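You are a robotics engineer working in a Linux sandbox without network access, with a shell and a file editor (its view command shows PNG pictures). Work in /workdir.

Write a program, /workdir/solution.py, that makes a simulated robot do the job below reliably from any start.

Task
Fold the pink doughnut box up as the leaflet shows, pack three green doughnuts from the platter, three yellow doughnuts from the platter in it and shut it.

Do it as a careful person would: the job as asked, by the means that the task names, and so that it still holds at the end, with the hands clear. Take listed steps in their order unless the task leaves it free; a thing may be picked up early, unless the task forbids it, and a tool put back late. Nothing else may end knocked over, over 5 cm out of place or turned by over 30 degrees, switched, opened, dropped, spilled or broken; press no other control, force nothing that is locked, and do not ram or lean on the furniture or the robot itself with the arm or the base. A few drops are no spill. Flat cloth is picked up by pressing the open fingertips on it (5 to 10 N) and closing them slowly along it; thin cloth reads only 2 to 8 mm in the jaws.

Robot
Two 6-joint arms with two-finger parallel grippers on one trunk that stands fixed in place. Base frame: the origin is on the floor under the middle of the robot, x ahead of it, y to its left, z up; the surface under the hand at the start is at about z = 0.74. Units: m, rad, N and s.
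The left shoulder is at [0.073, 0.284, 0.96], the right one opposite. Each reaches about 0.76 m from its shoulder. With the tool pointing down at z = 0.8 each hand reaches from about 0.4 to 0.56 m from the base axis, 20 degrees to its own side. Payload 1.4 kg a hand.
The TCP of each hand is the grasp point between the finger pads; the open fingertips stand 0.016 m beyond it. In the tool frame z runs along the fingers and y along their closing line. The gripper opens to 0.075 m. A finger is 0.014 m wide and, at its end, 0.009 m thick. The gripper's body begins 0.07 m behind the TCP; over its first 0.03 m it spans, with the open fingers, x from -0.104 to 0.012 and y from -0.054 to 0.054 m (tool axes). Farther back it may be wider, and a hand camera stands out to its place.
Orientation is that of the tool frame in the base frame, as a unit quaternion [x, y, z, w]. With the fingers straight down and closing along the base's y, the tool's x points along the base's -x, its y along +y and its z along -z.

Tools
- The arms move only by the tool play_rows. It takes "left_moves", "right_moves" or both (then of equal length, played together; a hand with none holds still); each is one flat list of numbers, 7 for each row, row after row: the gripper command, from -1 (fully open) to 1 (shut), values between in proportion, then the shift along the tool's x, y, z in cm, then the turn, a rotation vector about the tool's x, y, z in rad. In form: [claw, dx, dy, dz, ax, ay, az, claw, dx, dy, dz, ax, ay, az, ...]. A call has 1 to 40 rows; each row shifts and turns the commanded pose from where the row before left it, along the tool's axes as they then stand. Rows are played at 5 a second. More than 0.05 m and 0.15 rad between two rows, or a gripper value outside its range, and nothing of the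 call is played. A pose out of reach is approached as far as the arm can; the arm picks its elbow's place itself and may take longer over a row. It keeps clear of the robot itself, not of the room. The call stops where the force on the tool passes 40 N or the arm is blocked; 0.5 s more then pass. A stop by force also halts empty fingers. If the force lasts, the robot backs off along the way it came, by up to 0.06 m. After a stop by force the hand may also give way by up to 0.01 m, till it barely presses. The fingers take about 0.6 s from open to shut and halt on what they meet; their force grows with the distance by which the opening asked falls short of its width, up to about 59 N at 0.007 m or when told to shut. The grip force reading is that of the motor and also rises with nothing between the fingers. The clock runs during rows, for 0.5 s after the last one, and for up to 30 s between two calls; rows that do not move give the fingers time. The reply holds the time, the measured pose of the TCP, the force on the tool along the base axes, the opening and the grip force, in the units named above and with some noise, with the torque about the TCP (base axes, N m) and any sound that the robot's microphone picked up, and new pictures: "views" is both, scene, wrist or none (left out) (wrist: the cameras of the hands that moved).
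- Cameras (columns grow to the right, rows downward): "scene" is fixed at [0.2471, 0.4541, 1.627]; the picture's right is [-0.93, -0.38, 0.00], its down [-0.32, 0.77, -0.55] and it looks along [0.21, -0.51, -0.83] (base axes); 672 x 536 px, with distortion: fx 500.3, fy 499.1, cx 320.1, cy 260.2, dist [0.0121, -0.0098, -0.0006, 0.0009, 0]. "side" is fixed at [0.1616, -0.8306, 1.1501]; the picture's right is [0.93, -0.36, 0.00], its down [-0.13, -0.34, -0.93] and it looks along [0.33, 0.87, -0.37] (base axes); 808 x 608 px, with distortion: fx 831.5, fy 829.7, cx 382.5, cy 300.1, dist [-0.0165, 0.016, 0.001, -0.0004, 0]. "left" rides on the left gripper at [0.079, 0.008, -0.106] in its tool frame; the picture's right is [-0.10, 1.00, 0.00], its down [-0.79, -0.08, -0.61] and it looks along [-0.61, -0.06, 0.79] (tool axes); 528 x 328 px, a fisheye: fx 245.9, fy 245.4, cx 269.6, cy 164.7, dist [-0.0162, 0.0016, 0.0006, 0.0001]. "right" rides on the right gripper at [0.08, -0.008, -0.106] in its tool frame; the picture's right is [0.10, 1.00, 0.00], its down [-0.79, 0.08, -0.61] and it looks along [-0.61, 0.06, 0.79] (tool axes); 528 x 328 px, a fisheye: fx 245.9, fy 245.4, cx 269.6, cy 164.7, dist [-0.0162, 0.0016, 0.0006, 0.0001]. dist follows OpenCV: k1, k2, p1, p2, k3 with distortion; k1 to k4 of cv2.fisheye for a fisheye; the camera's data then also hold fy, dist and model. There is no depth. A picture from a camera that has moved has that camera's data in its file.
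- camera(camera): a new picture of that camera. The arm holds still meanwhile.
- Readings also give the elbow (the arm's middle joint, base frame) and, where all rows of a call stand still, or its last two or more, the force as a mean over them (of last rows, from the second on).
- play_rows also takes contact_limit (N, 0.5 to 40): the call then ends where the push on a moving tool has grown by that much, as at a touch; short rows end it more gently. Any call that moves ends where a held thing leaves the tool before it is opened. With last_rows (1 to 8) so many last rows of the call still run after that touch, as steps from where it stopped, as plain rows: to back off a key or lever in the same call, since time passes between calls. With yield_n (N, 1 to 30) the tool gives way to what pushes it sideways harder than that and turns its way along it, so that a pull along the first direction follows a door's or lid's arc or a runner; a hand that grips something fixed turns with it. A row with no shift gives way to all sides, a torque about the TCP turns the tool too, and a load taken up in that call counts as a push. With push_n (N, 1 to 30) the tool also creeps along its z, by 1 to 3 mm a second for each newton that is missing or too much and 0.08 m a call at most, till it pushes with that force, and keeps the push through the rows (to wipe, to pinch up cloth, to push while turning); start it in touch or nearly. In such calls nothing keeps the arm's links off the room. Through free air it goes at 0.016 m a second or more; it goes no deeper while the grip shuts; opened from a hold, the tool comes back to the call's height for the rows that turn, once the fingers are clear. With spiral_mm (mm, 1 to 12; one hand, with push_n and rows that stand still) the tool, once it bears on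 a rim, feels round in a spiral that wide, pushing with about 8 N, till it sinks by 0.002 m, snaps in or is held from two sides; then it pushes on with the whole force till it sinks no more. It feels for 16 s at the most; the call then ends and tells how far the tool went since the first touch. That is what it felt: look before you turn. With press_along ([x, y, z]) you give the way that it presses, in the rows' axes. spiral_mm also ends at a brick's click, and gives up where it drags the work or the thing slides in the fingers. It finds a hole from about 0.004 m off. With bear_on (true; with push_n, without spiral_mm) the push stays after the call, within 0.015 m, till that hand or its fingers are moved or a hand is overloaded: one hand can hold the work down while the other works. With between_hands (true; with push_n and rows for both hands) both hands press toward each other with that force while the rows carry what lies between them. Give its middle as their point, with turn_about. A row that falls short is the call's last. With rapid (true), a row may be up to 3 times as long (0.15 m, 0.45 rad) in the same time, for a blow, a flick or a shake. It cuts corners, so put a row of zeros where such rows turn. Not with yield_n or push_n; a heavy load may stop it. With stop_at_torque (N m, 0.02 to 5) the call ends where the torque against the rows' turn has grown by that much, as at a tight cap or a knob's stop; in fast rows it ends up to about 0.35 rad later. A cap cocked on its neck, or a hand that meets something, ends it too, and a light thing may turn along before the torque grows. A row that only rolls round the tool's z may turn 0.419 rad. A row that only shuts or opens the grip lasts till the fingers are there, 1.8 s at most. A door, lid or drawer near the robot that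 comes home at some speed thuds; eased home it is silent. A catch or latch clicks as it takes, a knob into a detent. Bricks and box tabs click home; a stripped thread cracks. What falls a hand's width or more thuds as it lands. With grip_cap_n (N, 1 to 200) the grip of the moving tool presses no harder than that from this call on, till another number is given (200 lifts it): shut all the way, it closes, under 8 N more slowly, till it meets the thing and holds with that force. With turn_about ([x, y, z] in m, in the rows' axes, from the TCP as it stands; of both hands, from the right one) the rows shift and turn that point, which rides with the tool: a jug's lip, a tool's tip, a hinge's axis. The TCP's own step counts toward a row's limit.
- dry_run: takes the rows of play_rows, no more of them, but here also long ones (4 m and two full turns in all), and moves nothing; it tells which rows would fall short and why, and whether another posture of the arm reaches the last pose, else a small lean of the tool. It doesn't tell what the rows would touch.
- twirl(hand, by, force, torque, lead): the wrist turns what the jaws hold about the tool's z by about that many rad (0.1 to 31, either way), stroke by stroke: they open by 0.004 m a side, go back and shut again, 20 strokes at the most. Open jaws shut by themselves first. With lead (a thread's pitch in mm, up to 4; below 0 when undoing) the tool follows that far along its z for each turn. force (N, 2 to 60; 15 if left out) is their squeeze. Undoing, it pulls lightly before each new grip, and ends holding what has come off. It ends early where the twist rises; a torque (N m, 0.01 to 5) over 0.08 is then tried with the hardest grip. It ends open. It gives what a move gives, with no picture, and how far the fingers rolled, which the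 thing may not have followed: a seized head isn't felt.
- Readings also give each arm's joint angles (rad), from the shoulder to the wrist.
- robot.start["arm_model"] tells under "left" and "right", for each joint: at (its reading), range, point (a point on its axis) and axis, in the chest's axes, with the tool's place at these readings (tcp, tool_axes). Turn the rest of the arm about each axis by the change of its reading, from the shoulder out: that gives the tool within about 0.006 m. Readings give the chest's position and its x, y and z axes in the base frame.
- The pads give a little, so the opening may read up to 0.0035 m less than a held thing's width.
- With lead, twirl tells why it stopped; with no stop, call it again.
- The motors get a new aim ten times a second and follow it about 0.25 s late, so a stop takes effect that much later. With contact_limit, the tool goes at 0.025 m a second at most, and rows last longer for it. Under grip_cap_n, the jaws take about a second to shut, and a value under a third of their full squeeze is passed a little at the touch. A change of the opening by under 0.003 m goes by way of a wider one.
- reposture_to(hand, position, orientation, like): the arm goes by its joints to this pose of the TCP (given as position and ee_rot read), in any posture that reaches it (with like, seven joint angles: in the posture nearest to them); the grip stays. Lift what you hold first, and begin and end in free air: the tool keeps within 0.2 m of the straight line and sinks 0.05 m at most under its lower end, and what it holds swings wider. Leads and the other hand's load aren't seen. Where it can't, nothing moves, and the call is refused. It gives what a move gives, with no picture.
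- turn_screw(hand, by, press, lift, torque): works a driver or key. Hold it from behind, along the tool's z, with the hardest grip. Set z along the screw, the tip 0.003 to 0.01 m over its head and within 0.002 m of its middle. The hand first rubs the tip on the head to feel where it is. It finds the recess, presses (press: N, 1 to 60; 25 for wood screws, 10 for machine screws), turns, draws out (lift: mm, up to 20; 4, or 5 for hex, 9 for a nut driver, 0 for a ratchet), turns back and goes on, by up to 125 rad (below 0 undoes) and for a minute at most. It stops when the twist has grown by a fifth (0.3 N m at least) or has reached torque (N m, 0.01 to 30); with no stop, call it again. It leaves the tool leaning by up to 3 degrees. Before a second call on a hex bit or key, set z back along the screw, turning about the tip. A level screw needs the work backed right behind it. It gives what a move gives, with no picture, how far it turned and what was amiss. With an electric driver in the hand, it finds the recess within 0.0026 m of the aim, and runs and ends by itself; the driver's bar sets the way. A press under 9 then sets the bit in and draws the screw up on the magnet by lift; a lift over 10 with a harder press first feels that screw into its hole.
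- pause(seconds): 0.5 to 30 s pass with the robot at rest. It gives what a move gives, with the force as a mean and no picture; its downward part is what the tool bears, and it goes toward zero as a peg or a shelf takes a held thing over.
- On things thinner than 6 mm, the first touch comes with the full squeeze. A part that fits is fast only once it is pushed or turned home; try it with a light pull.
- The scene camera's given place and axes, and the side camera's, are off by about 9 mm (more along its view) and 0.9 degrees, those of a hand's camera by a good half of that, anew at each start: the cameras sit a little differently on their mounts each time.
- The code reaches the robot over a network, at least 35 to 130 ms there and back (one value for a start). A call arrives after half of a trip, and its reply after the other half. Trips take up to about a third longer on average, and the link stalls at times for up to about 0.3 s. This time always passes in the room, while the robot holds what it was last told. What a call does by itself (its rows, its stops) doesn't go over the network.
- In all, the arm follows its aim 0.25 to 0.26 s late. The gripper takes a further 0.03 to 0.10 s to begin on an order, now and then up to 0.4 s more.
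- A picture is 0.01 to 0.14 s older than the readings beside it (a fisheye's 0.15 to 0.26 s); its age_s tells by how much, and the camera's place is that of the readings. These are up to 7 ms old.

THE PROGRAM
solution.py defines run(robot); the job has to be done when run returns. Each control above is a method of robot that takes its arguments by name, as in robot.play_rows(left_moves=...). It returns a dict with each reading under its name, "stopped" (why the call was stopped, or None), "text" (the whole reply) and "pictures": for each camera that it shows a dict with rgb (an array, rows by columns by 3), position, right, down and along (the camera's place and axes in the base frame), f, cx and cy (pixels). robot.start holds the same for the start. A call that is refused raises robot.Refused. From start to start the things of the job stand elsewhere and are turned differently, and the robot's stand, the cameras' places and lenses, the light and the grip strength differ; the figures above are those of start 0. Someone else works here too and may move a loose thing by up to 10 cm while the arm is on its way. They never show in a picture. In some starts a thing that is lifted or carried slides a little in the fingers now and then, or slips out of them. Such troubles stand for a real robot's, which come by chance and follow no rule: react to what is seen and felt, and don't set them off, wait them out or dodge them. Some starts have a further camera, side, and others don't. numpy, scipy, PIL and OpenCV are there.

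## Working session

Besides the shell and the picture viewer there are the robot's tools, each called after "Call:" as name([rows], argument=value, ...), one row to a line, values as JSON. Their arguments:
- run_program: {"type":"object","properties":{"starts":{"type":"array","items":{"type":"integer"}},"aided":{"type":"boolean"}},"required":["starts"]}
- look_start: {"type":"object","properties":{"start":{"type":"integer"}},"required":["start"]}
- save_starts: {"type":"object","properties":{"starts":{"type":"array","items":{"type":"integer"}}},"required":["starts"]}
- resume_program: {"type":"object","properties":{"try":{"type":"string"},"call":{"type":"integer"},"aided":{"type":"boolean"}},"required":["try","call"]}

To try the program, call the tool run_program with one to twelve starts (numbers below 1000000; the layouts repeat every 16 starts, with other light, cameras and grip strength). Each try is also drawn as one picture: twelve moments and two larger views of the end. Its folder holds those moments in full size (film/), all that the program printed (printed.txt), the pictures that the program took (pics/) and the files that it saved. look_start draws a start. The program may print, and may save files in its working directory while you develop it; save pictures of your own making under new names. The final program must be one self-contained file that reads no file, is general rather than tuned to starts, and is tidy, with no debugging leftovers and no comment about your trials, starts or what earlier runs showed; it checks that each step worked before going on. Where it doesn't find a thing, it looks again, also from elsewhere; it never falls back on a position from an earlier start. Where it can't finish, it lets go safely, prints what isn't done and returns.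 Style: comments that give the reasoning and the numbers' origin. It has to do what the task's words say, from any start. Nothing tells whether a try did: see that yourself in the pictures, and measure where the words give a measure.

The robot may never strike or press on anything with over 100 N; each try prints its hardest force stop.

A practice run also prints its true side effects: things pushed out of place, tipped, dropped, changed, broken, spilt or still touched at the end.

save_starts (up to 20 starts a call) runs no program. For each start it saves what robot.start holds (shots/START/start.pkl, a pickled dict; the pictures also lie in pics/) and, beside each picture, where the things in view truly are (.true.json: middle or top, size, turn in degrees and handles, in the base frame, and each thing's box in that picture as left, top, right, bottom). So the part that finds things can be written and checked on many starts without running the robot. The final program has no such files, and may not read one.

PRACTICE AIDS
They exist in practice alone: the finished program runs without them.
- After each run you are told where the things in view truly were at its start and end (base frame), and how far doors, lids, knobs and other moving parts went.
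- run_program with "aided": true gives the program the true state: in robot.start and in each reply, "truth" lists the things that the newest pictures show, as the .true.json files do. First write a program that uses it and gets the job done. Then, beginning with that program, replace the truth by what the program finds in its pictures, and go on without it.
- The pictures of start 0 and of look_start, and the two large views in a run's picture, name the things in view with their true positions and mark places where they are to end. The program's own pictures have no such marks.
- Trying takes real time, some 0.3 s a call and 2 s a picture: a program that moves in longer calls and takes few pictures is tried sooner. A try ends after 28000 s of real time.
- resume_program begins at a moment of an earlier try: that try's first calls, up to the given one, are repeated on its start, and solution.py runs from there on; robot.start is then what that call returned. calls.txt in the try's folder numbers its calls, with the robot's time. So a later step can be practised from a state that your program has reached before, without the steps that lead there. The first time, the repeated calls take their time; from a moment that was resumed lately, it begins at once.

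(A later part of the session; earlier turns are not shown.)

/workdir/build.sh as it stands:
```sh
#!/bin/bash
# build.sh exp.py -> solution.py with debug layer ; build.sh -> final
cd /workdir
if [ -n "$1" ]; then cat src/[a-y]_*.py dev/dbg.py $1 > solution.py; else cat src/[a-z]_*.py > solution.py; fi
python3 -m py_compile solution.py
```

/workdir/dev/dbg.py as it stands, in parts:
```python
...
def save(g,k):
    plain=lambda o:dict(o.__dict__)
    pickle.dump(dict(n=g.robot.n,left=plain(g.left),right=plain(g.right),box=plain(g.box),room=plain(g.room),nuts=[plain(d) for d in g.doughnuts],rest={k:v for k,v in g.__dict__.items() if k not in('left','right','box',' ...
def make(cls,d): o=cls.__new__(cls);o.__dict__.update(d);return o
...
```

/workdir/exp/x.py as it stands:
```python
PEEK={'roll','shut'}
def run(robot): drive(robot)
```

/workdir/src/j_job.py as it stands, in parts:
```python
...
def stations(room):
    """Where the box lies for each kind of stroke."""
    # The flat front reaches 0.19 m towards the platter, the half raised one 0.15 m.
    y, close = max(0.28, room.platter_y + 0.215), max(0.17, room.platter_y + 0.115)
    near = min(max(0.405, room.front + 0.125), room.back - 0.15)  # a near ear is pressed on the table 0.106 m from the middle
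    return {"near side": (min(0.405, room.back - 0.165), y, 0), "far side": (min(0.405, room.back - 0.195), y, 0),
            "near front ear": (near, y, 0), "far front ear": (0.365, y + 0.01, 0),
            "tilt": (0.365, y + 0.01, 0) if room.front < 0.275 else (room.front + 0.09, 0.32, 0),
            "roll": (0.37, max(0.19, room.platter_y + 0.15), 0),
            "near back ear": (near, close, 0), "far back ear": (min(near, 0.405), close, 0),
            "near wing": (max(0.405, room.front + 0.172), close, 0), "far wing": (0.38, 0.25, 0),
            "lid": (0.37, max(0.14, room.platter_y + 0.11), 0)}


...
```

```bash
cd /workdir; sed -i "s/'robot','reply','sightings')/'robot','reply','sightings','all')/" dev/dbg.py; ./build.sh exp/x.py; time python3 dev/mock3.py 14; cat /tmp/mock_start14/log.txt
```

```text
ALL DONE
DONE 0 prepare call 4 t8 cpu1
  4 pinch ns>18 at[449,243,-87]
  11 fold ns>89 at[405,280,0]
  17 pinch fs>18 at[405,280,0]
  24 fold fs>89 at[405,280,0]
DONE 1 fold_sides call 30 t88 cpu4
  30 twist nfe>85 at[405,280,0]
  35 carry  at[365,290,0]
  39 twist ffe>85 at[365,290,0]
DONE 2 fold_front_ears call 44 t142 cpu5
  44 tilt  at[365,290,0]
DONE 3 lift_front call 48 t159 cpu6
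  48 carry  at[370,190,0]
    MISS ['roll'] 9
  52 roll  at[370,190,0]
  TXT 71 heard: click, click
  TXT 72 heard: click, click
  TXT 73 heard: click, click
  70 seat  at[370,190,0]
DONE 4 roll_front call 74 t225 cpu7
  74 carry  at[405,170,0]
  78 twist nbe>85 at[405,170,0]
  86 twist fbe>85 at[405,170,0]
DONE 5 fold_back_ears call 95 t295 cpu9
  95 pinch nw>18 at[405,170,0]
  102 fold nw>81 at[405,170,0]
  108 carry  at[380,250,0]
  112 pinch fw>18 at[380,250,0]
  119 fold fw>81 at[380,250,0]
  125 pinch lf>18 at[380,250,0]
  132 fold lf>74 at[380,250,0]
DONE 6 crease_lid call 138 t425 cpu12
  138 carry  at[370,140,0]
  145 lift_back  at[370,140,0]
  149 raise_back  at[370,140,0]
DONE 7 fold_back call 154 t484 cpu13
    put right [64,34,15] axes [433,250,-866] [-750,-433,-500]
  154 pack_one  at[370,140,0]
    put right [-66,34,15] axes [330,88,-940] [-908,-243,-342]
  165 pack_one  at[370,140,0]
    put right [64,-30,15] axes [242,242,-940] [-664,-664,-342]
  175 pack_one  at[370,140,0]
    put right [-66,-30,15] axes [0,0,-1000] [-707,-707,0]
  185 pack_one  at[370,140,0]
    put right [0,34,15] axes [500,0,-866] [-866,0,-500]
  195 pack_one  at[370,140,0]
    put right [0,-30,15] axes [123,123,-985] [-696,-696,-174]
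  205 pack_one  at[370,140,0]
DONE 8 pack call 215 t607 cpu26
  215 shut  at[370,140,0]
DONE 9 shut_lid call 232 t651 cpu27
real	0m26.814s
user	0m26.935s
sys	0m0.076s
```

```bash
cd /workdir; sed -i 's/"near wing": (max(0.405, room.front + 0.172), close, 0)/"near wing": (max(0.405, room.front + 0.18), close, 0)/' src/j_job.py; ./build.sh exp/x.py; time (seq 0 15 | OMP_NUM_THREADS=1 xargs -P2 -I{} python3 dev/mock3.py {} >/dev/null); for i in $(seq 0 15); do echo "$i: $(grep -E 'MISS|FAILED|slide|put left' /tmp/mock_start$i/log.txt | tr -s ' ' | tr '\n' ';') $(grep -c carry /tmp/mock_start$i/log.txt) $(tail -1 /tmp/mock_start$i/log.txt)"; done
```

```text
0: FAILED 1 folding the sides up Failed('a stroke is out of reach') ; 0 FAILED 1 folding the sides up Failed('a stroke is out of reach') 
1:  4 slide at[409,263,-122]; MISS ['roll'] 16; put left [64,34,15] axes [433,250,-866] [-750,-433,-500]; 5 DONE 9 shut_lid call 236 t662 cpu36
2:  MISS ['roll'] 10; 5 DONE 9 shut_lid call 232 t653 cpu28
3:  4 slide at[408,124,-140]; MISS ['roll'] 9; 5 DONE 9 shut_lid call 235 t663 cpu28
4:  MISS ['roll'] 9; 5 DONE 9 shut_lid call 232 t656 cpu28
5:  4 slide at[406,250,-279]; MISS ['roll'] 9; 5 DONE 9 shut_lid call 235 t662 cpu31
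6:  MISS ['roll'] 9; 5 DONE 9 shut_lid call 232 t657 cpu30
7:  4 slide at[410,204,35]; MISS ['roll'] 10; 5 DONE 9 shut_lid call 235 t667 cpu30
8: FAILED 4 rolling the front wall over the ears Failed('a stroke is out of reach') ; 2 FAILED 4 rolling the front wall over the ears Failed('a stroke is out of reach') 
9:  MISS ['roll'] 9; 5 DONE 9 shut_lid call 232 t654 cpu30
10:  MISS ['roll'] 10; 6 DONE 9 shut_lid call 236 t663 cpu31
11:  4 slide at[410,189,0]; MISS ['roll'] 10; 5 DONE 9 shut_lid call 235 t667 cpu30
12:  MISS ['roll'] 9; 5 DONE 9 shut_lid call 232 t648 cpu30
13:  MISS ['roll'] 10; 5 DONE 9 shut_lid call 232 t651 cpu30
14:  MISS ['roll'] 9; 5 DONE 9 shut_lid call 232 t651 cpu31
15:  MISS ['roll'] 10; 8 DONE 9 shut_lid call 244 t691 cpu32
real	3m45.568s
user	7m12.820s
sys	0m1.503s
```

```bash
cd /workdir; ls; wc -l src/*.py; cat build.sh
```

```text
__pycache__
build.sh
dev
exp
pics
runs
shots
solution.py
src
start0
view
  107 src/a_geom.py
  122 src/b_box.py
  276 src/c_view.py
  181 src/d_arm.py
   49 src/e_room.py
  215 src/f_rig.py
  223 src/g_flap.py
  272 src/h_tray.py
  124 src/i_pack.py
  140 src/j_job.py
   17 src/z_run.py
 1726 total
#!/bin/bash
# build.sh exp.py -> solution.py with debug layer ; build.sh -> final
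cd /workdir
if [ -n "$1" ]; then cat src/[a-y]_*.py dev/dbg.py $1 > solution.py; else cat src/[a-z]_*.py > solution.py; fi
python3 -m py_compile solution.py
```

```bash
cd /workdir; cat src/a_geom.py src/b_box.py
```

```text
import cv2
import numpy as np
from scipy.ndimage import map_coordinates
from scipy.spatial.transform import Rotation

TABLE = 0.74  # height of the table top, as given; refined when the arms are calibrated
UP = np.array([0.0, 0.0, 1.0])


class Failed(Exception):
    """A step could not be done; the text says which."""


    """Things are not as a stroke was planned for, so it has to be planned anew."""


def until(done, attempt, tries, what):
    """Call attempt(number of the try) till done() holds."""
    for k in range(tries):
        if done():
            return
        try:
            attempt(k)
        except Again:
            pass
    if not done():
        raise Failed(what)


# ----------------------------------------------------------------------------- geometry

def sin(degrees):
    return np.sin(np.radians(degrees))


def cos(degrees):
    return np.cos(np.radians(degrees))


def rot(v):
    return cv2.Rodrigues(np.asarray(v, float))[0]


def rotvec(R):
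    return cv2.Rodrigues(np.ascontiguousarray(R))[0].ravel()


def pose(p=(0, 0, 0), R=np.eye(3)):
    T = np.eye(4)
    T[:3, :3], T[:3, 3] = R, p
    return T


def inv(T):
    return pose(-T[:3, :3].T @ T[:3, 3], T[:3, :3].T)


def nudge(x):
    """Pose from a shift and a rotation vector."""
    return pose(x[:3], rot(x[3:6]))


def on_table(x, y, yaw, z=0.0):
    return pose((x, y, z), rot((0, 0, yaw)))


def apply(T, P):
    return np.asarray(P, float) @ T[:3, :3].T + T[:3, 3]


def unit(v):
    return v / (np.linalg.norm(v, axis=-1, keepdims=True) + 1e-12)


def turn_about(point, axis, angle):
    R = rot(np.asarray(axis) * angle)
    return pose(point - R @ point, R)


def blend(A, B, t):
    R = A[:3, :3] @ rot(t * rotvec(A[:3, :3].T @ B[:3, :3]))
    return pose(A[:3, 3] + t * (B[:3, 3] - A[:3, 3]), R)


def gap(A, B):
    """How far apart two poses are; a radian counts as the 0.1 m by which it moves the hand's body."""
    return np.linalg.norm(A[:3, 3] - B[:3, 3]) + 0.1 * np.linalg.norm(rotvec(A[:3, :3].T @ B[:3, :3]))


def hand_down(yaw=0.0, lean=0.0, towards=0.0):
    """Fingers down, turned by yaw, then pointing `lean` off the vertical to the heading `towards` (degrees).
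    At yaw 0 the hand camera looks along +x and the jaws close along y."""
    yaw, lean, towards = np.radians([yaw, lean, towards])
    return rot(lean * np.array([np.sin(towards), -np.cos(towards), 0])) @ rot((0, 0, yaw)) @ np.diag([-1.0, 1, -1])


def placed(p, R, point=(0, 0, 0.015)):
    """Tool pose that puts `point` of the tool (by default the fingertips' middle) at p."""
    return pose(np.asarray(p, float) - R @ np.asarray(point, float), R)


def jacobian(f, x, step=1e-5):
    r = f(x)
    return r, np.array([(f(x + step * e) - r) / step for e in np.eye(len(x))]).T


# ----------------------------------------------------------------------------- the box
# Box frame: origin on the table under the middle of the bottom, y towards the lid, x to the far side.
# All sizes were measured on pictures of the flat blank. The card is 3 mm thick and hinges at half of that.

CARD = 0.003


def mirrored(half):
    return half + [(-x, y) for x, y in half[::-1]]


def panel_table():
    """name: (parent, a point of the hinge, direction from the hinge out along the panel, outline)."""
    table = {
        "bottom": (None, (0, 0), (0, 1), mirrored([(0.109, -0.082), (0.109, 0.081)])),
        "front wall": ("bottom", (0, -0.082), (0, -1), mirrored([(0.108, -0.131), (0.108, -0.082)])),
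        "wall top": ("front wall", (0, -0.131), (0, -1), mirrored([(0.106, -0.138), (0.107, -0.131)])),
        "inner wall": ("wall top", (0, -0.138), (0, -1), mirrored([(0.1032, -0.1832), (0.106, -0.138)])),
        "back wall": ("bottom", (0, 0.081), (0, 1), mirrored([(0.108, 0.081), (0.108, 0.131)])),
        "lid": ("back wall", (0, 0.131), (0, 1), mirrored([(0.104, 0.131), (0.104, 0.283)])),
        "lid flap": ("lid", (0, 0.283), (0, 1), mirrored([(0.1003, 0.283), (0.0879, 0.3255)])),
    }
    ear = [(0.110, 0.079), (0.155, 0.079), (0.155, 0.1178), (0.1455, 0.1364), (0.110, 0.1364)]
    wing = [(0.104, 0.133), (0.1161, 0.1404), (0.127, 0.1515), (0.1367, 0.1657), (0.1453, 0.1833),
            (0.1453, 0.2622), (0.104, 0.2787)]
    side = [(0.109, -0.078), (0.1577, -0.078), (0.1577, 0.078), (0.109, 0.078)]
    for name, sx in (("far", 1), ("near", -1)):
        table[name + " side"] = ("bottom", (sx * 0.109, 0), (sx, 0), [(sx * x, y) for x, y in side[::sx]])
        table[name + " wing"] = ("lid", (sx * 0.104, 0.22), (sx, 0), [(sx * x, y) for x, y in wing[::sx]])
        for end, sy in (("front", -1), ("back", 1)):
            table[f"{name} {end} ear"] = (name + " side", (sx * 0.132, sy * 0.079), (0, sy),
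                                          [(sx * x, sy * y) for x, y in ear[::sx * sy]])
    return table


class Panel:
    def __init__(self, parent, hinge, out, outline):
        self.parent = parent
        self.hinge = np.array([*hinge, CARD / 2])
        self.out = np.array([*out, 0.0])
        self.axis = np.cross(self.out, UP)  # a positive turn about it raises the panel
        self.outline = np.array([(x, y, CARD / 2) for x, y in outline])  # anticlockwise
        self.normals = unit(np.cross(np.roll(self.outline, -1, 0) - self.outline, UP))
        self.length = ((self.outline - self.hinge) @ self.out).max()
        # Points for the edge search, every 6 mm, leaving out the corners.
        points, normals = [], []
        for a, b, n in zip(self.outline, np.roll(self.outline, -1, 0), self.normals):
            size = np.linalg.norm(b - a)
            count = int((size - 0.006) / 0.006)
            for k in range(count):
                points.append(a + (b - a) * (0.003 + (k + 0.5) / count * (size - 0.006)) / size)
                normals.append(n)
        self.points, self.point_normals = np.array(points), np.array(normals)

    def beyond(self, P):
        """How far points in the blank's plane lie outside the outline."""
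        return (P @ self.normals.T - (self.outline * self.normals).sum(1)).max(-1)


PANELS = {name: Panel(*entry) for name, entry in panel_table().items()}
HINGES = [name for name in PANELS if name != "bottom"]
# Which of each panel's points lie on a cut edge rather than on a crease.
CUT = {name: np.all([other.beyond(p.points) > 0.0012 for key, other in PANELS.items()
                     if key == p.parent or other.parent == name], axis=0) for name, p in PANELS.items()}


class Box:
    """What is known of the box: its place on the table and each crease's angle (degrees, 0 = flat)."""

    def __init__(self, place, z=TABLE):
        self.place = np.array(place, float)  # x, y, yaw
        self.z = z
        self.angle = dict.fromkeys(HINGES, 0.0)

    def copy(self, place=None, angles=()):
        twin = Box(self.place if place is None else place, self.z)
        twin.angle = {**self.angle, **dict(angles)}
        return twin

    @property
    def yaw(self):
        return np.degrees(self.place[2])

    @property
    def T(self):
        return on_table(*self.place, self.z)

    def frames(self):
        """For each panel the pose that carries its points from the flat blank to the world."""
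        frames = {"bottom": self.T}
        for name in HINGES:
            p = PANELS[name]
            frames[name] = frames[p.parent] @ turn_about(p.hinge, p.axis, np.radians(self.angle[name]))
        return frames

    def motion(self, place):
        """What carries the box to that place."""
        return on_table(*place, self.z) @ inv(self.T)

    def edge_points(self):
        frames = self.frames()
        return np.concatenate([apply(frames[name], p.points) for name, p in PANELS.items()])

    def clearance(self, P):
        """Distance of each point from the card."""
        frames, out = self.frames(), []
        for name, p in PANELS.items():
            local = apply(inv(frames[name]), P)
            out.append(np.hypot(np.maximum(p.beyond(local), 0), local[..., 2] - CARD / 2))
        return np.min(out, axis=0) - CARD / 2


def first_hit(frames, eye, rays):
    """Distance along each ray to the nearest panel, inf if there is none."""
    best = np.full(len(rays), np.inf)
    for name, p in PANELS.items():
        back = inv(frames[name])
        o, d = apply(back, eye), rays @ back[:3, :3].T
        t = (CARD / 2 - o[2]) / np.where(np.abs(d[:, 2]) < 1e-9, 1e-9, d[:, 2])
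        hit = (p.beyond(o + t[:, None] * d) < 0.0005) & (t > 0) & (t < best)
        best[hit] = t[hit]
    return best
```

```bash
cd /workdir; cat src/c_view.py
```

```text
# ----------------------------------------------------------------------------- pictures

class View:
    """One picture with its lens and the camera's pose T (columns: right, down, along, place)."""

    def __init__(self, picture):
        self.rgb = np.asarray(picture["rgb"])
        self.T = pose(picture["position"], np.array([picture[k] for k in ("right", "down", "along")]).T)
        self.focal = np.array([picture["f"], picture.get("fy", picture["f"])])
        self.centre = np.array([picture["cx"], picture["cy"]])
        self.dist = np.array(picture.get("dist", [0] * 5), float)
        self.fisheye = picture.get("model") == "fisheye"
        smooth = cv2.GaussianBlur(self.rgb.astype(np.float32), (0, 0), 0.7)
        self.light = smooth.mean(2)
        # Red against green tells the card from the grey table whatever the brightness.
        self.pink = (smooth[..., 0] - smooth[..., 1]) / (smooth[..., 0] + smooth[..., 1] + 30)
        self.smooth = smooth
        self.dark = 0.33 * np.percentile(self.light, 80)  # fingers, arms and floor are darker than this

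    def project(self, P, T=None):
        T = self.T if T is None else T
        x, y, z = np.moveaxis((P - T[:3, 3]) @ T[:3, :3], -1, 0)
        k = self.dist
        if self.fisheye:
            r = np.hypot(x, y) + 1e-12
            t = np.arctan2(r, z)
            scale = t * np.polyval([*k[3::-1], 1], t * t) / r
            u, v = x * scale, y * scale
        else:
            a, b = x / np.maximum(z, 1e-3), y / np.maximum(z, 1e-3)
            r2 = np.minimum(a * a + b * b, 1.5)
            scale = 1 + r2 * (k[0] + r2 * (k[1] + r2 * k[4]))
            u = a * scale + 2 * k[2] * a * b + k[3] * (r2 + 2 * a * a)
            v = b * scale + k[2] * (r2 + 2 * b * b) + 2 * k[3] * a * b
        return np.stack([u, v], -1) * self.focal + self.centre

    def rays(self, uv, T=None):
        T = self.T if T is None else T
        p = (np.asarray(uv, float) - self.centre) / self.focal
        r = np.linalg.norm(p, axis=-1, keepdims=True) + 1e-12
        if self.fisheye:
            t = r
            for _ in range(3):
                t = r / np.polyval([*self.dist[3::-1], 1], t * t)
            d = np.concatenate([p / r * np.sin(t), np.cos(t)], -1)
        else:
            d = np.concatenate([p / (1 + r * r * (self.dist[0] + r * r * self.dist[1])), np.ones_like(r)], -1)
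        return unit(d) @ T[:3, :3].T

    @staticmethod
    def sample(image, uv, outside=0.0):
        return map_coordinates(image, [uv[..., 1], uv[..., 0]], order=1, cval=outside)

    def fingertips(self, expected):
        """Pixel of each dark finger's end near where it is expected, or NaN where the ground is too dark."""
        found = np.full((2, 2), np.nan)
        grey = self.rgb.astype(np.float32).mean(2)
        for i, (u, v) in enumerate(expected.astype(int) - 18):
            patch = cv2.resize(grey[v:v + 48, u:u + 36], None, fx=4, fy=4, interpolation=cv2.INTER_CUBIC)
            dark, bright = np.percentile(patch, [3, 60])
            if bright - dark < 35:
                continue
            _, labels, stats, _ = cv2.connectedComponentsWithStats((patch < (dark + bright) / 2).astype(np.uint8))
            rows, cols = np.nonzero(labels == 1 + stats[1:, cv2.CC_STAT_AREA].argmax())
            if rows.min() > 2:
                found[i] = u + (cols[rows < rows.min() + 4].mean() + 0.5) / 4 - 0.5, v + rows.min() / 4 - 0.5
        return found


def card_mask(view):
    """+1 where the picture shows pink card, -1 where it shows something else, 0 where it is too dark to tell."""
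    r, g, b = np.moveaxis(view.smooth, -1, 0)
    lit = view.light > view.dark
    grey = np.median(view.pink[lit & (view.pink < np.percentile(view.pink[lit], 50))])
    # Icing and dough are reddish too, but lack blue.
    card = (view.pink > grey + 0.07) & (b > 0.72 * g)
    return np.where(lit, np.where(card, 1.0, -1.0), 0.0).astype(np.float32)


def search_box(view, box, yaws):
    """Place of the box as it is folded, by sliding its silhouette over the picture as thrown on the table,
    and how well that matches (0..1)."""
    cell, half = 0.005, 100
    xs, ys = np.arange(-0.3, 1.15, cell), np.arange(-0.65, 1.1, cell)
    ground = np.stack([*np.meshgrid(xs, ys, indexing="ij"), np.full((len(xs), len(ys)), box.z)], -1)
    seen = view.sample(card_mask(view), view.project(ground)).astype(np.float32)
    eye, trial, best = view.T[:3, 3], box.copy(), (-1.0, None)
    for yaw in yaws:
        trial.place[2] = yaw
        shape, frames = np.zeros((2 * half + 1,) * 2, np.uint8), trial.frames()
        for name, p in PANELS.items():
            rays = apply(frames[name], p.outline) - eye
            thrown = eye + rays * (eye[2] - box.z) / np.maximum(-rays[:, 2:], 0.02)
            cv2.fillPoly(shape, [np.round((thrown[:, :2] - box.place[:2])[:, ::-1] / cell + half).astype(int)], 1)
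        rim = cv2.dilate(shape, np.ones((9, 9), np.uint8)) - shape
        score = cv2.matchTemplate(seen, shape / np.float32(2 * shape.sum()) - rim / np.float32(2 * rim.sum()), cv2.TM_CCORR)
        i, j = np.unravel_index(score.argmax(), score.shape)
        if score[i, j] > best[0]:
            best = (float(score[i, j]), np.array([xs[i + half], ys[j + half], yaw]))
    return best[1], best[0]


class Outline:
    """The stretches of the box's edges where a camera should see the pink end, and where it does.
    It ends against the background, and on both sides of a cut edge, which shows the pale inside of the card."""

    def __init__(self, view, T, box, reach):
        frames, eye = box.frames(), T[:3, 3]
        names = np.concatenate([[name] * len(p.points) for name, p in PANELS.items()])
        local, cut = np.concatenate([p.points for p in PANELS.values()]), np.concatenate(list(CUT.values()))
        world = box.edge_points()
        outward = np.concatenate([p.point_normals @ frames[name][:3, :3].T for name, p in PANELS.items()])
        upward = np.concatenate([np.tile(frames[name][:3, 2], (len(p.points), 1)) for name, p in PANELS.items()])
        face = np.sign(((eye - world) * upward).sum(1))[:, None]  # the one that is turned to the camera
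        rim = face * upward * 0.4 * CARD
        near, far = view.project(world + rim, T), view.project(world - rim, T)
        tangent = unit(view.project(world + rim + 0.001 * np.cross(upward, outward), T) - near)
        normal = np.c_[tangent[:, 1], -tangent[:, 0]]
        facing = ((eye - world) * outward).sum(1) > 0
        away = view.project(world + rim + 0.001 * outward - facing[:, None] * rim, T) - near
        normal *= np.sign((away * normal).sum(1))[:, None]
        probe = world - rim + 0.001 * outward - eye
        pale = cut & facing & (((far - near) * normal).sum(1) > 2)
        pale &= first_hit(frames, eye, unit(probe)) > np.linalg.norm(probe, axis=1) - 0.001

        def card(uv):
            return np.isfinite(first_hit(frames, eye, view.rays(uv, T)))

        keep = np.r_[card(near - 4 * normal) & (pale | ~card(near + 4 * normal)), pale & card(far + 4 * normal)]
        uv, normal, tangent = np.r_[near, far], np.r_[normal, -normal], np.r_[tangent, tangent]
        keep &= (uv > 4).all(1) & (uv < np.array(view.rgb.shape[1::-1]) - 5).all(1)
        uv, normal, tangent = uv[keep], normal[keep], tangent[keep]
        local, names = np.r_[local + face * UP * 0.4 * CARD, local - face * UP * 0.4 * CARD][keep], np.r_[names, names][keep]

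        steps = np.arange(-reach - 3, reach + 3.01, 0.5)
        lines = uv[:, None] + normal[:, None] * steps[None, :, None] + np.multiply.outer([-2, 0, 2], tangent)[:, :, None]
        pink, light = view.sample(view.pink, lines, np.nan).mean(0), view.sample(view.light, lines).mean(0)
        drop = np.nan_to_num(pink[:, :-6] - pink[:, 6:])
        drop[np.minimum(light[:, :-6], light[:, 6:]) < view.dark] = 0
        k, i = np.clip(drop.argmax(1), 1, drop.shape[1] - 2), np.arange(len(uv))
        a, b, c = drop[i, k - 1], drop[i, k], drop[i, k + 1]
        offset = steps[k + 3] + 0.5 * np.clip(0.5 * (a - c) / np.minimum(a - 2 * b + c, -1e-6), -1, 1)
        found = (b > 0.035) & (light[i, np.minimum(k + 9, len(steps) - 1)] > view.dark)
        self.expected = int((light[:, len(steps) // 2 - 6:len(steps) // 2 + 7].min(1) > view.dark).sum())
        self.view, self.normal = view, normal[found]
        self.uv = (uv + normal * offset[:, None])[found]
        self.local, self.names = local[found], names[found]
        self.groups = {name: self.names == name for name in set(self.names)}

    def misfit(self, T, frames):
        """Pixels by which each stretch of the model lies off the edge found."""
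        world = np.empty_like(self.local)
        for name, members in self.groups.items():
            world[members] = apply(frames[name], self.local[members])
        return ((self.view.project(world, T) - self.uv) * self.normal).sum(1)


def locate_camera(view, box):
    """Camera pose that lays the box's outline on the picture, its covariance, and the share of the outline met."""
    T, frames = view.T, box.frames()
    for reach in (30, 20, 12, 8, 5, 3, 3):
        outline = Outline(view, T, box, reach)
        if len(outline.uv) < 25:
            return T, None, 0.0
        for _ in range(3):
            r, J = jacobian(lambda x: outline.misfit(T @ nudge(x), frames), np.zeros(6))
            w = 1 / (1 + (r / (0.15 * reach)) ** 2)
            normal = J.T @ (J * w[:, None])
            T = T @ nudge(-np.linalg.solve(normal + np.diag([1e4] * 3 + [1e3] * 3) * reach / 3, J.T @ (w * r)))
    # Neighbouring edge points err together, hence a whole pixel of doubt for each.
    return T, np.linalg.inv(normal + 1e-3 * np.eye(6)), (np.abs(r) < 1).sum() / max(outline.expected, 1)


def track(view, box, free, drift, reaches):
    """Fit the box's place (doubt: `drift` metres) and the creases in `free` (name: doubt in degrees) to the picture.
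    Returns the new box, the share of its outline that was met, and the doubt left in each free angle."""
    # A calibrated hand camera is good to about a millimetre and 0.2 degrees.
    spread = np.r_[drift, drift, 5 * drift, [0.001] * 3, [0.003] * 3, list(free.values())]
    x = np.zeros(len(spread))

    def state(x):
        change = x * spread
        trial = box.copy(box.place + change[:3], {name: box.angle[name] + d for name, d in zip(free, change[9:])})
        return view.T @ nudge(change[3:9]), trial

    def misfit(x):
        T, trial = state(x)
        return outline.misfit(T, trial.frames())

    for reach in reaches:
        outline = Outline(view, *state(x), reach)
        if len(outline.uv) < 20:
            return box, 0.0, dict(free)
        for _ in range(2):
            r, J = jacobian(misfit, x, 1e-3)
            w = 1 / (1 + (r / (0.2 * reach)) ** 2) / (0.4 * reach) ** 2
            normal = J.T @ (J * w[:, None]) + np.eye(len(x))
            x = x - np.linalg.solve(normal, J.T @ (w * r) + x)
    doubt = np.sqrt(np.diag(np.linalg.inv(normal))) * spread
    share = (np.abs(misfit(x)) < 1.2).sum() / max(outline.expected, len(outline.uv), 40)
    return state(x)[1], share, dict(zip(free, doubt[9:]))


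def gauge(view, box, name, low, high):
    """The angle of one crease at which most of the outline is met; of equals, the one nearest to the expected."""
    def score(angle):
        trial = box.copy(angles={name: angle})
        outline = Outline(view, view.T, trial, 4)
        met = (np.abs(outline.misfit(view.T, trial.frames())) < 3).sum()
        return met - 0.4 * outline.expected - 0.02 * abs(angle - box.angle[name])

    return max(np.arange(low, high + 1, 2.5), key=score)


def follow(view, box, loose, ranges, drift):
    """Like track, for a box that may have been moved far. `ranges` gives the bounds of the angles that are unknown."""
    def fit(start):
        trial = track(view, start, loose, drift, (20, 12, 7, 4))[0] if ranges else start
        for name, bounds in ranges.items():
            trial = trial.copy(angles={name: gauge(view, trial, name, *bounds)})
        return track(view, trial, {**loose, **dict.fromkeys(ranges, 8)}, drift, (6, 4, 3) if ranges else (20, 12, 7, 4, 3))

    found = fit(box)
    if found[1] < 0.7:
        place, _ = search_box(view, box, box.place[2] + np.radians(np.arange(-48, 49, 4)))
        other = fit(box.copy(place))
        if other[1] > found[1] + 0.08:
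            found = other
    return found


# ----------------------------------------------------------------------------- doughnuts
# They are 56 mm across and 23 mm high with a 14 mm hole, so their middle lies about 15 mm over the table,
# on the platter as in the box. The icing is seen some 5 mm above that.

RING, TUBE, MIDDLE = 0.0165, 0.0115, 0.015


class Doughnut:
    def __init__(self, colour, place, match):
        self.colour, self.place, self.match = colour, place, match

    def clearance(self, P):
        d = P - self.place
        return np.hypot(np.hypot(d[..., 0], d[..., 1]) - RING, d[..., 2]) - TUBE


def find_doughnuts(view, z):
    """The rings of green or yellow icing that a hand camera looks down on, if their middles are at the height z."""
    cell, eye = 0.0015, view.T[:3, 3]
    reach = min(0.36, 1.5 * (eye[2] - z))  # farther out, the rings hide each other
    span = np.arange(-reach, reach, cell)
    ground = np.stack([*np.meshgrid(eye[0] + span, eye[1] + span, indexing="ij"), np.full((len(span),) * 2, z + 0.005)], -1)
    uv = view.project(ground).astype(np.float32)
    rgb = cv2.remap(view.smooth, uv[..., 0], uv[..., 1], cv2.INTER_LINEAR)
    lit = rgb.mean(2) > 0.8 * view.dark
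    # Shares of red, green and blue, with the grey of the table as white.
    shares = view.smooth[view.light > view.dark][::7]
    shares = shares / shares.sum(1, keepdims=True)
    rgb = rgb / np.median(shares[np.ptp(shares, axis=1) < np.percentile(np.ptp(shares, axis=1), 20) + 0.03], axis=0)
    r, g, b = np.moveaxis(rgb / (rgb.sum(2, keepdims=True) + 1e-6), -1, 0)
    radius = cell * np.hypot(*np.mgrid[-26:27, -26:27])
    ring, rim = (radius > 0.009) & (radius < 0.0265), (radius > 0.029) & (radius < 0.036)
    template = np.float32(ring / ring.sum() - 0.8 * rim / rim.sum())
    # A ring on blue or purple is a print on something else.
    printed = cv2.filter2D(np.float32(lit & (b > g + 0.06) & (b > r)), -1, np.float32(rim / rim.sum())) > 0.2
    found = []
    for colour, icing in (("green", (g - r > 0.045) & (g - b > 0.1)), ("yellow", (g - r < 0.03) & (g - b > 0.14))):
        score = cv2.filter2D(np.float32(icing & lit), -1, template) * ~printed
        while score.max() > 0.58:
            i, j = np.unravel_index(score.argmax(), score.shape)
            near = np.linalg.norm(ground - ground[i, j], axis=-1) < 0.04
            top = np.maximum(score - 0.9 * score[i, j], 0) * near
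            found.append(Doughnut(colour, np.r_[np.tensordot(top, ground, 2)[:2] / top.sum(), z], float(score[i, j])))
            score[near] = 0
    return found
```

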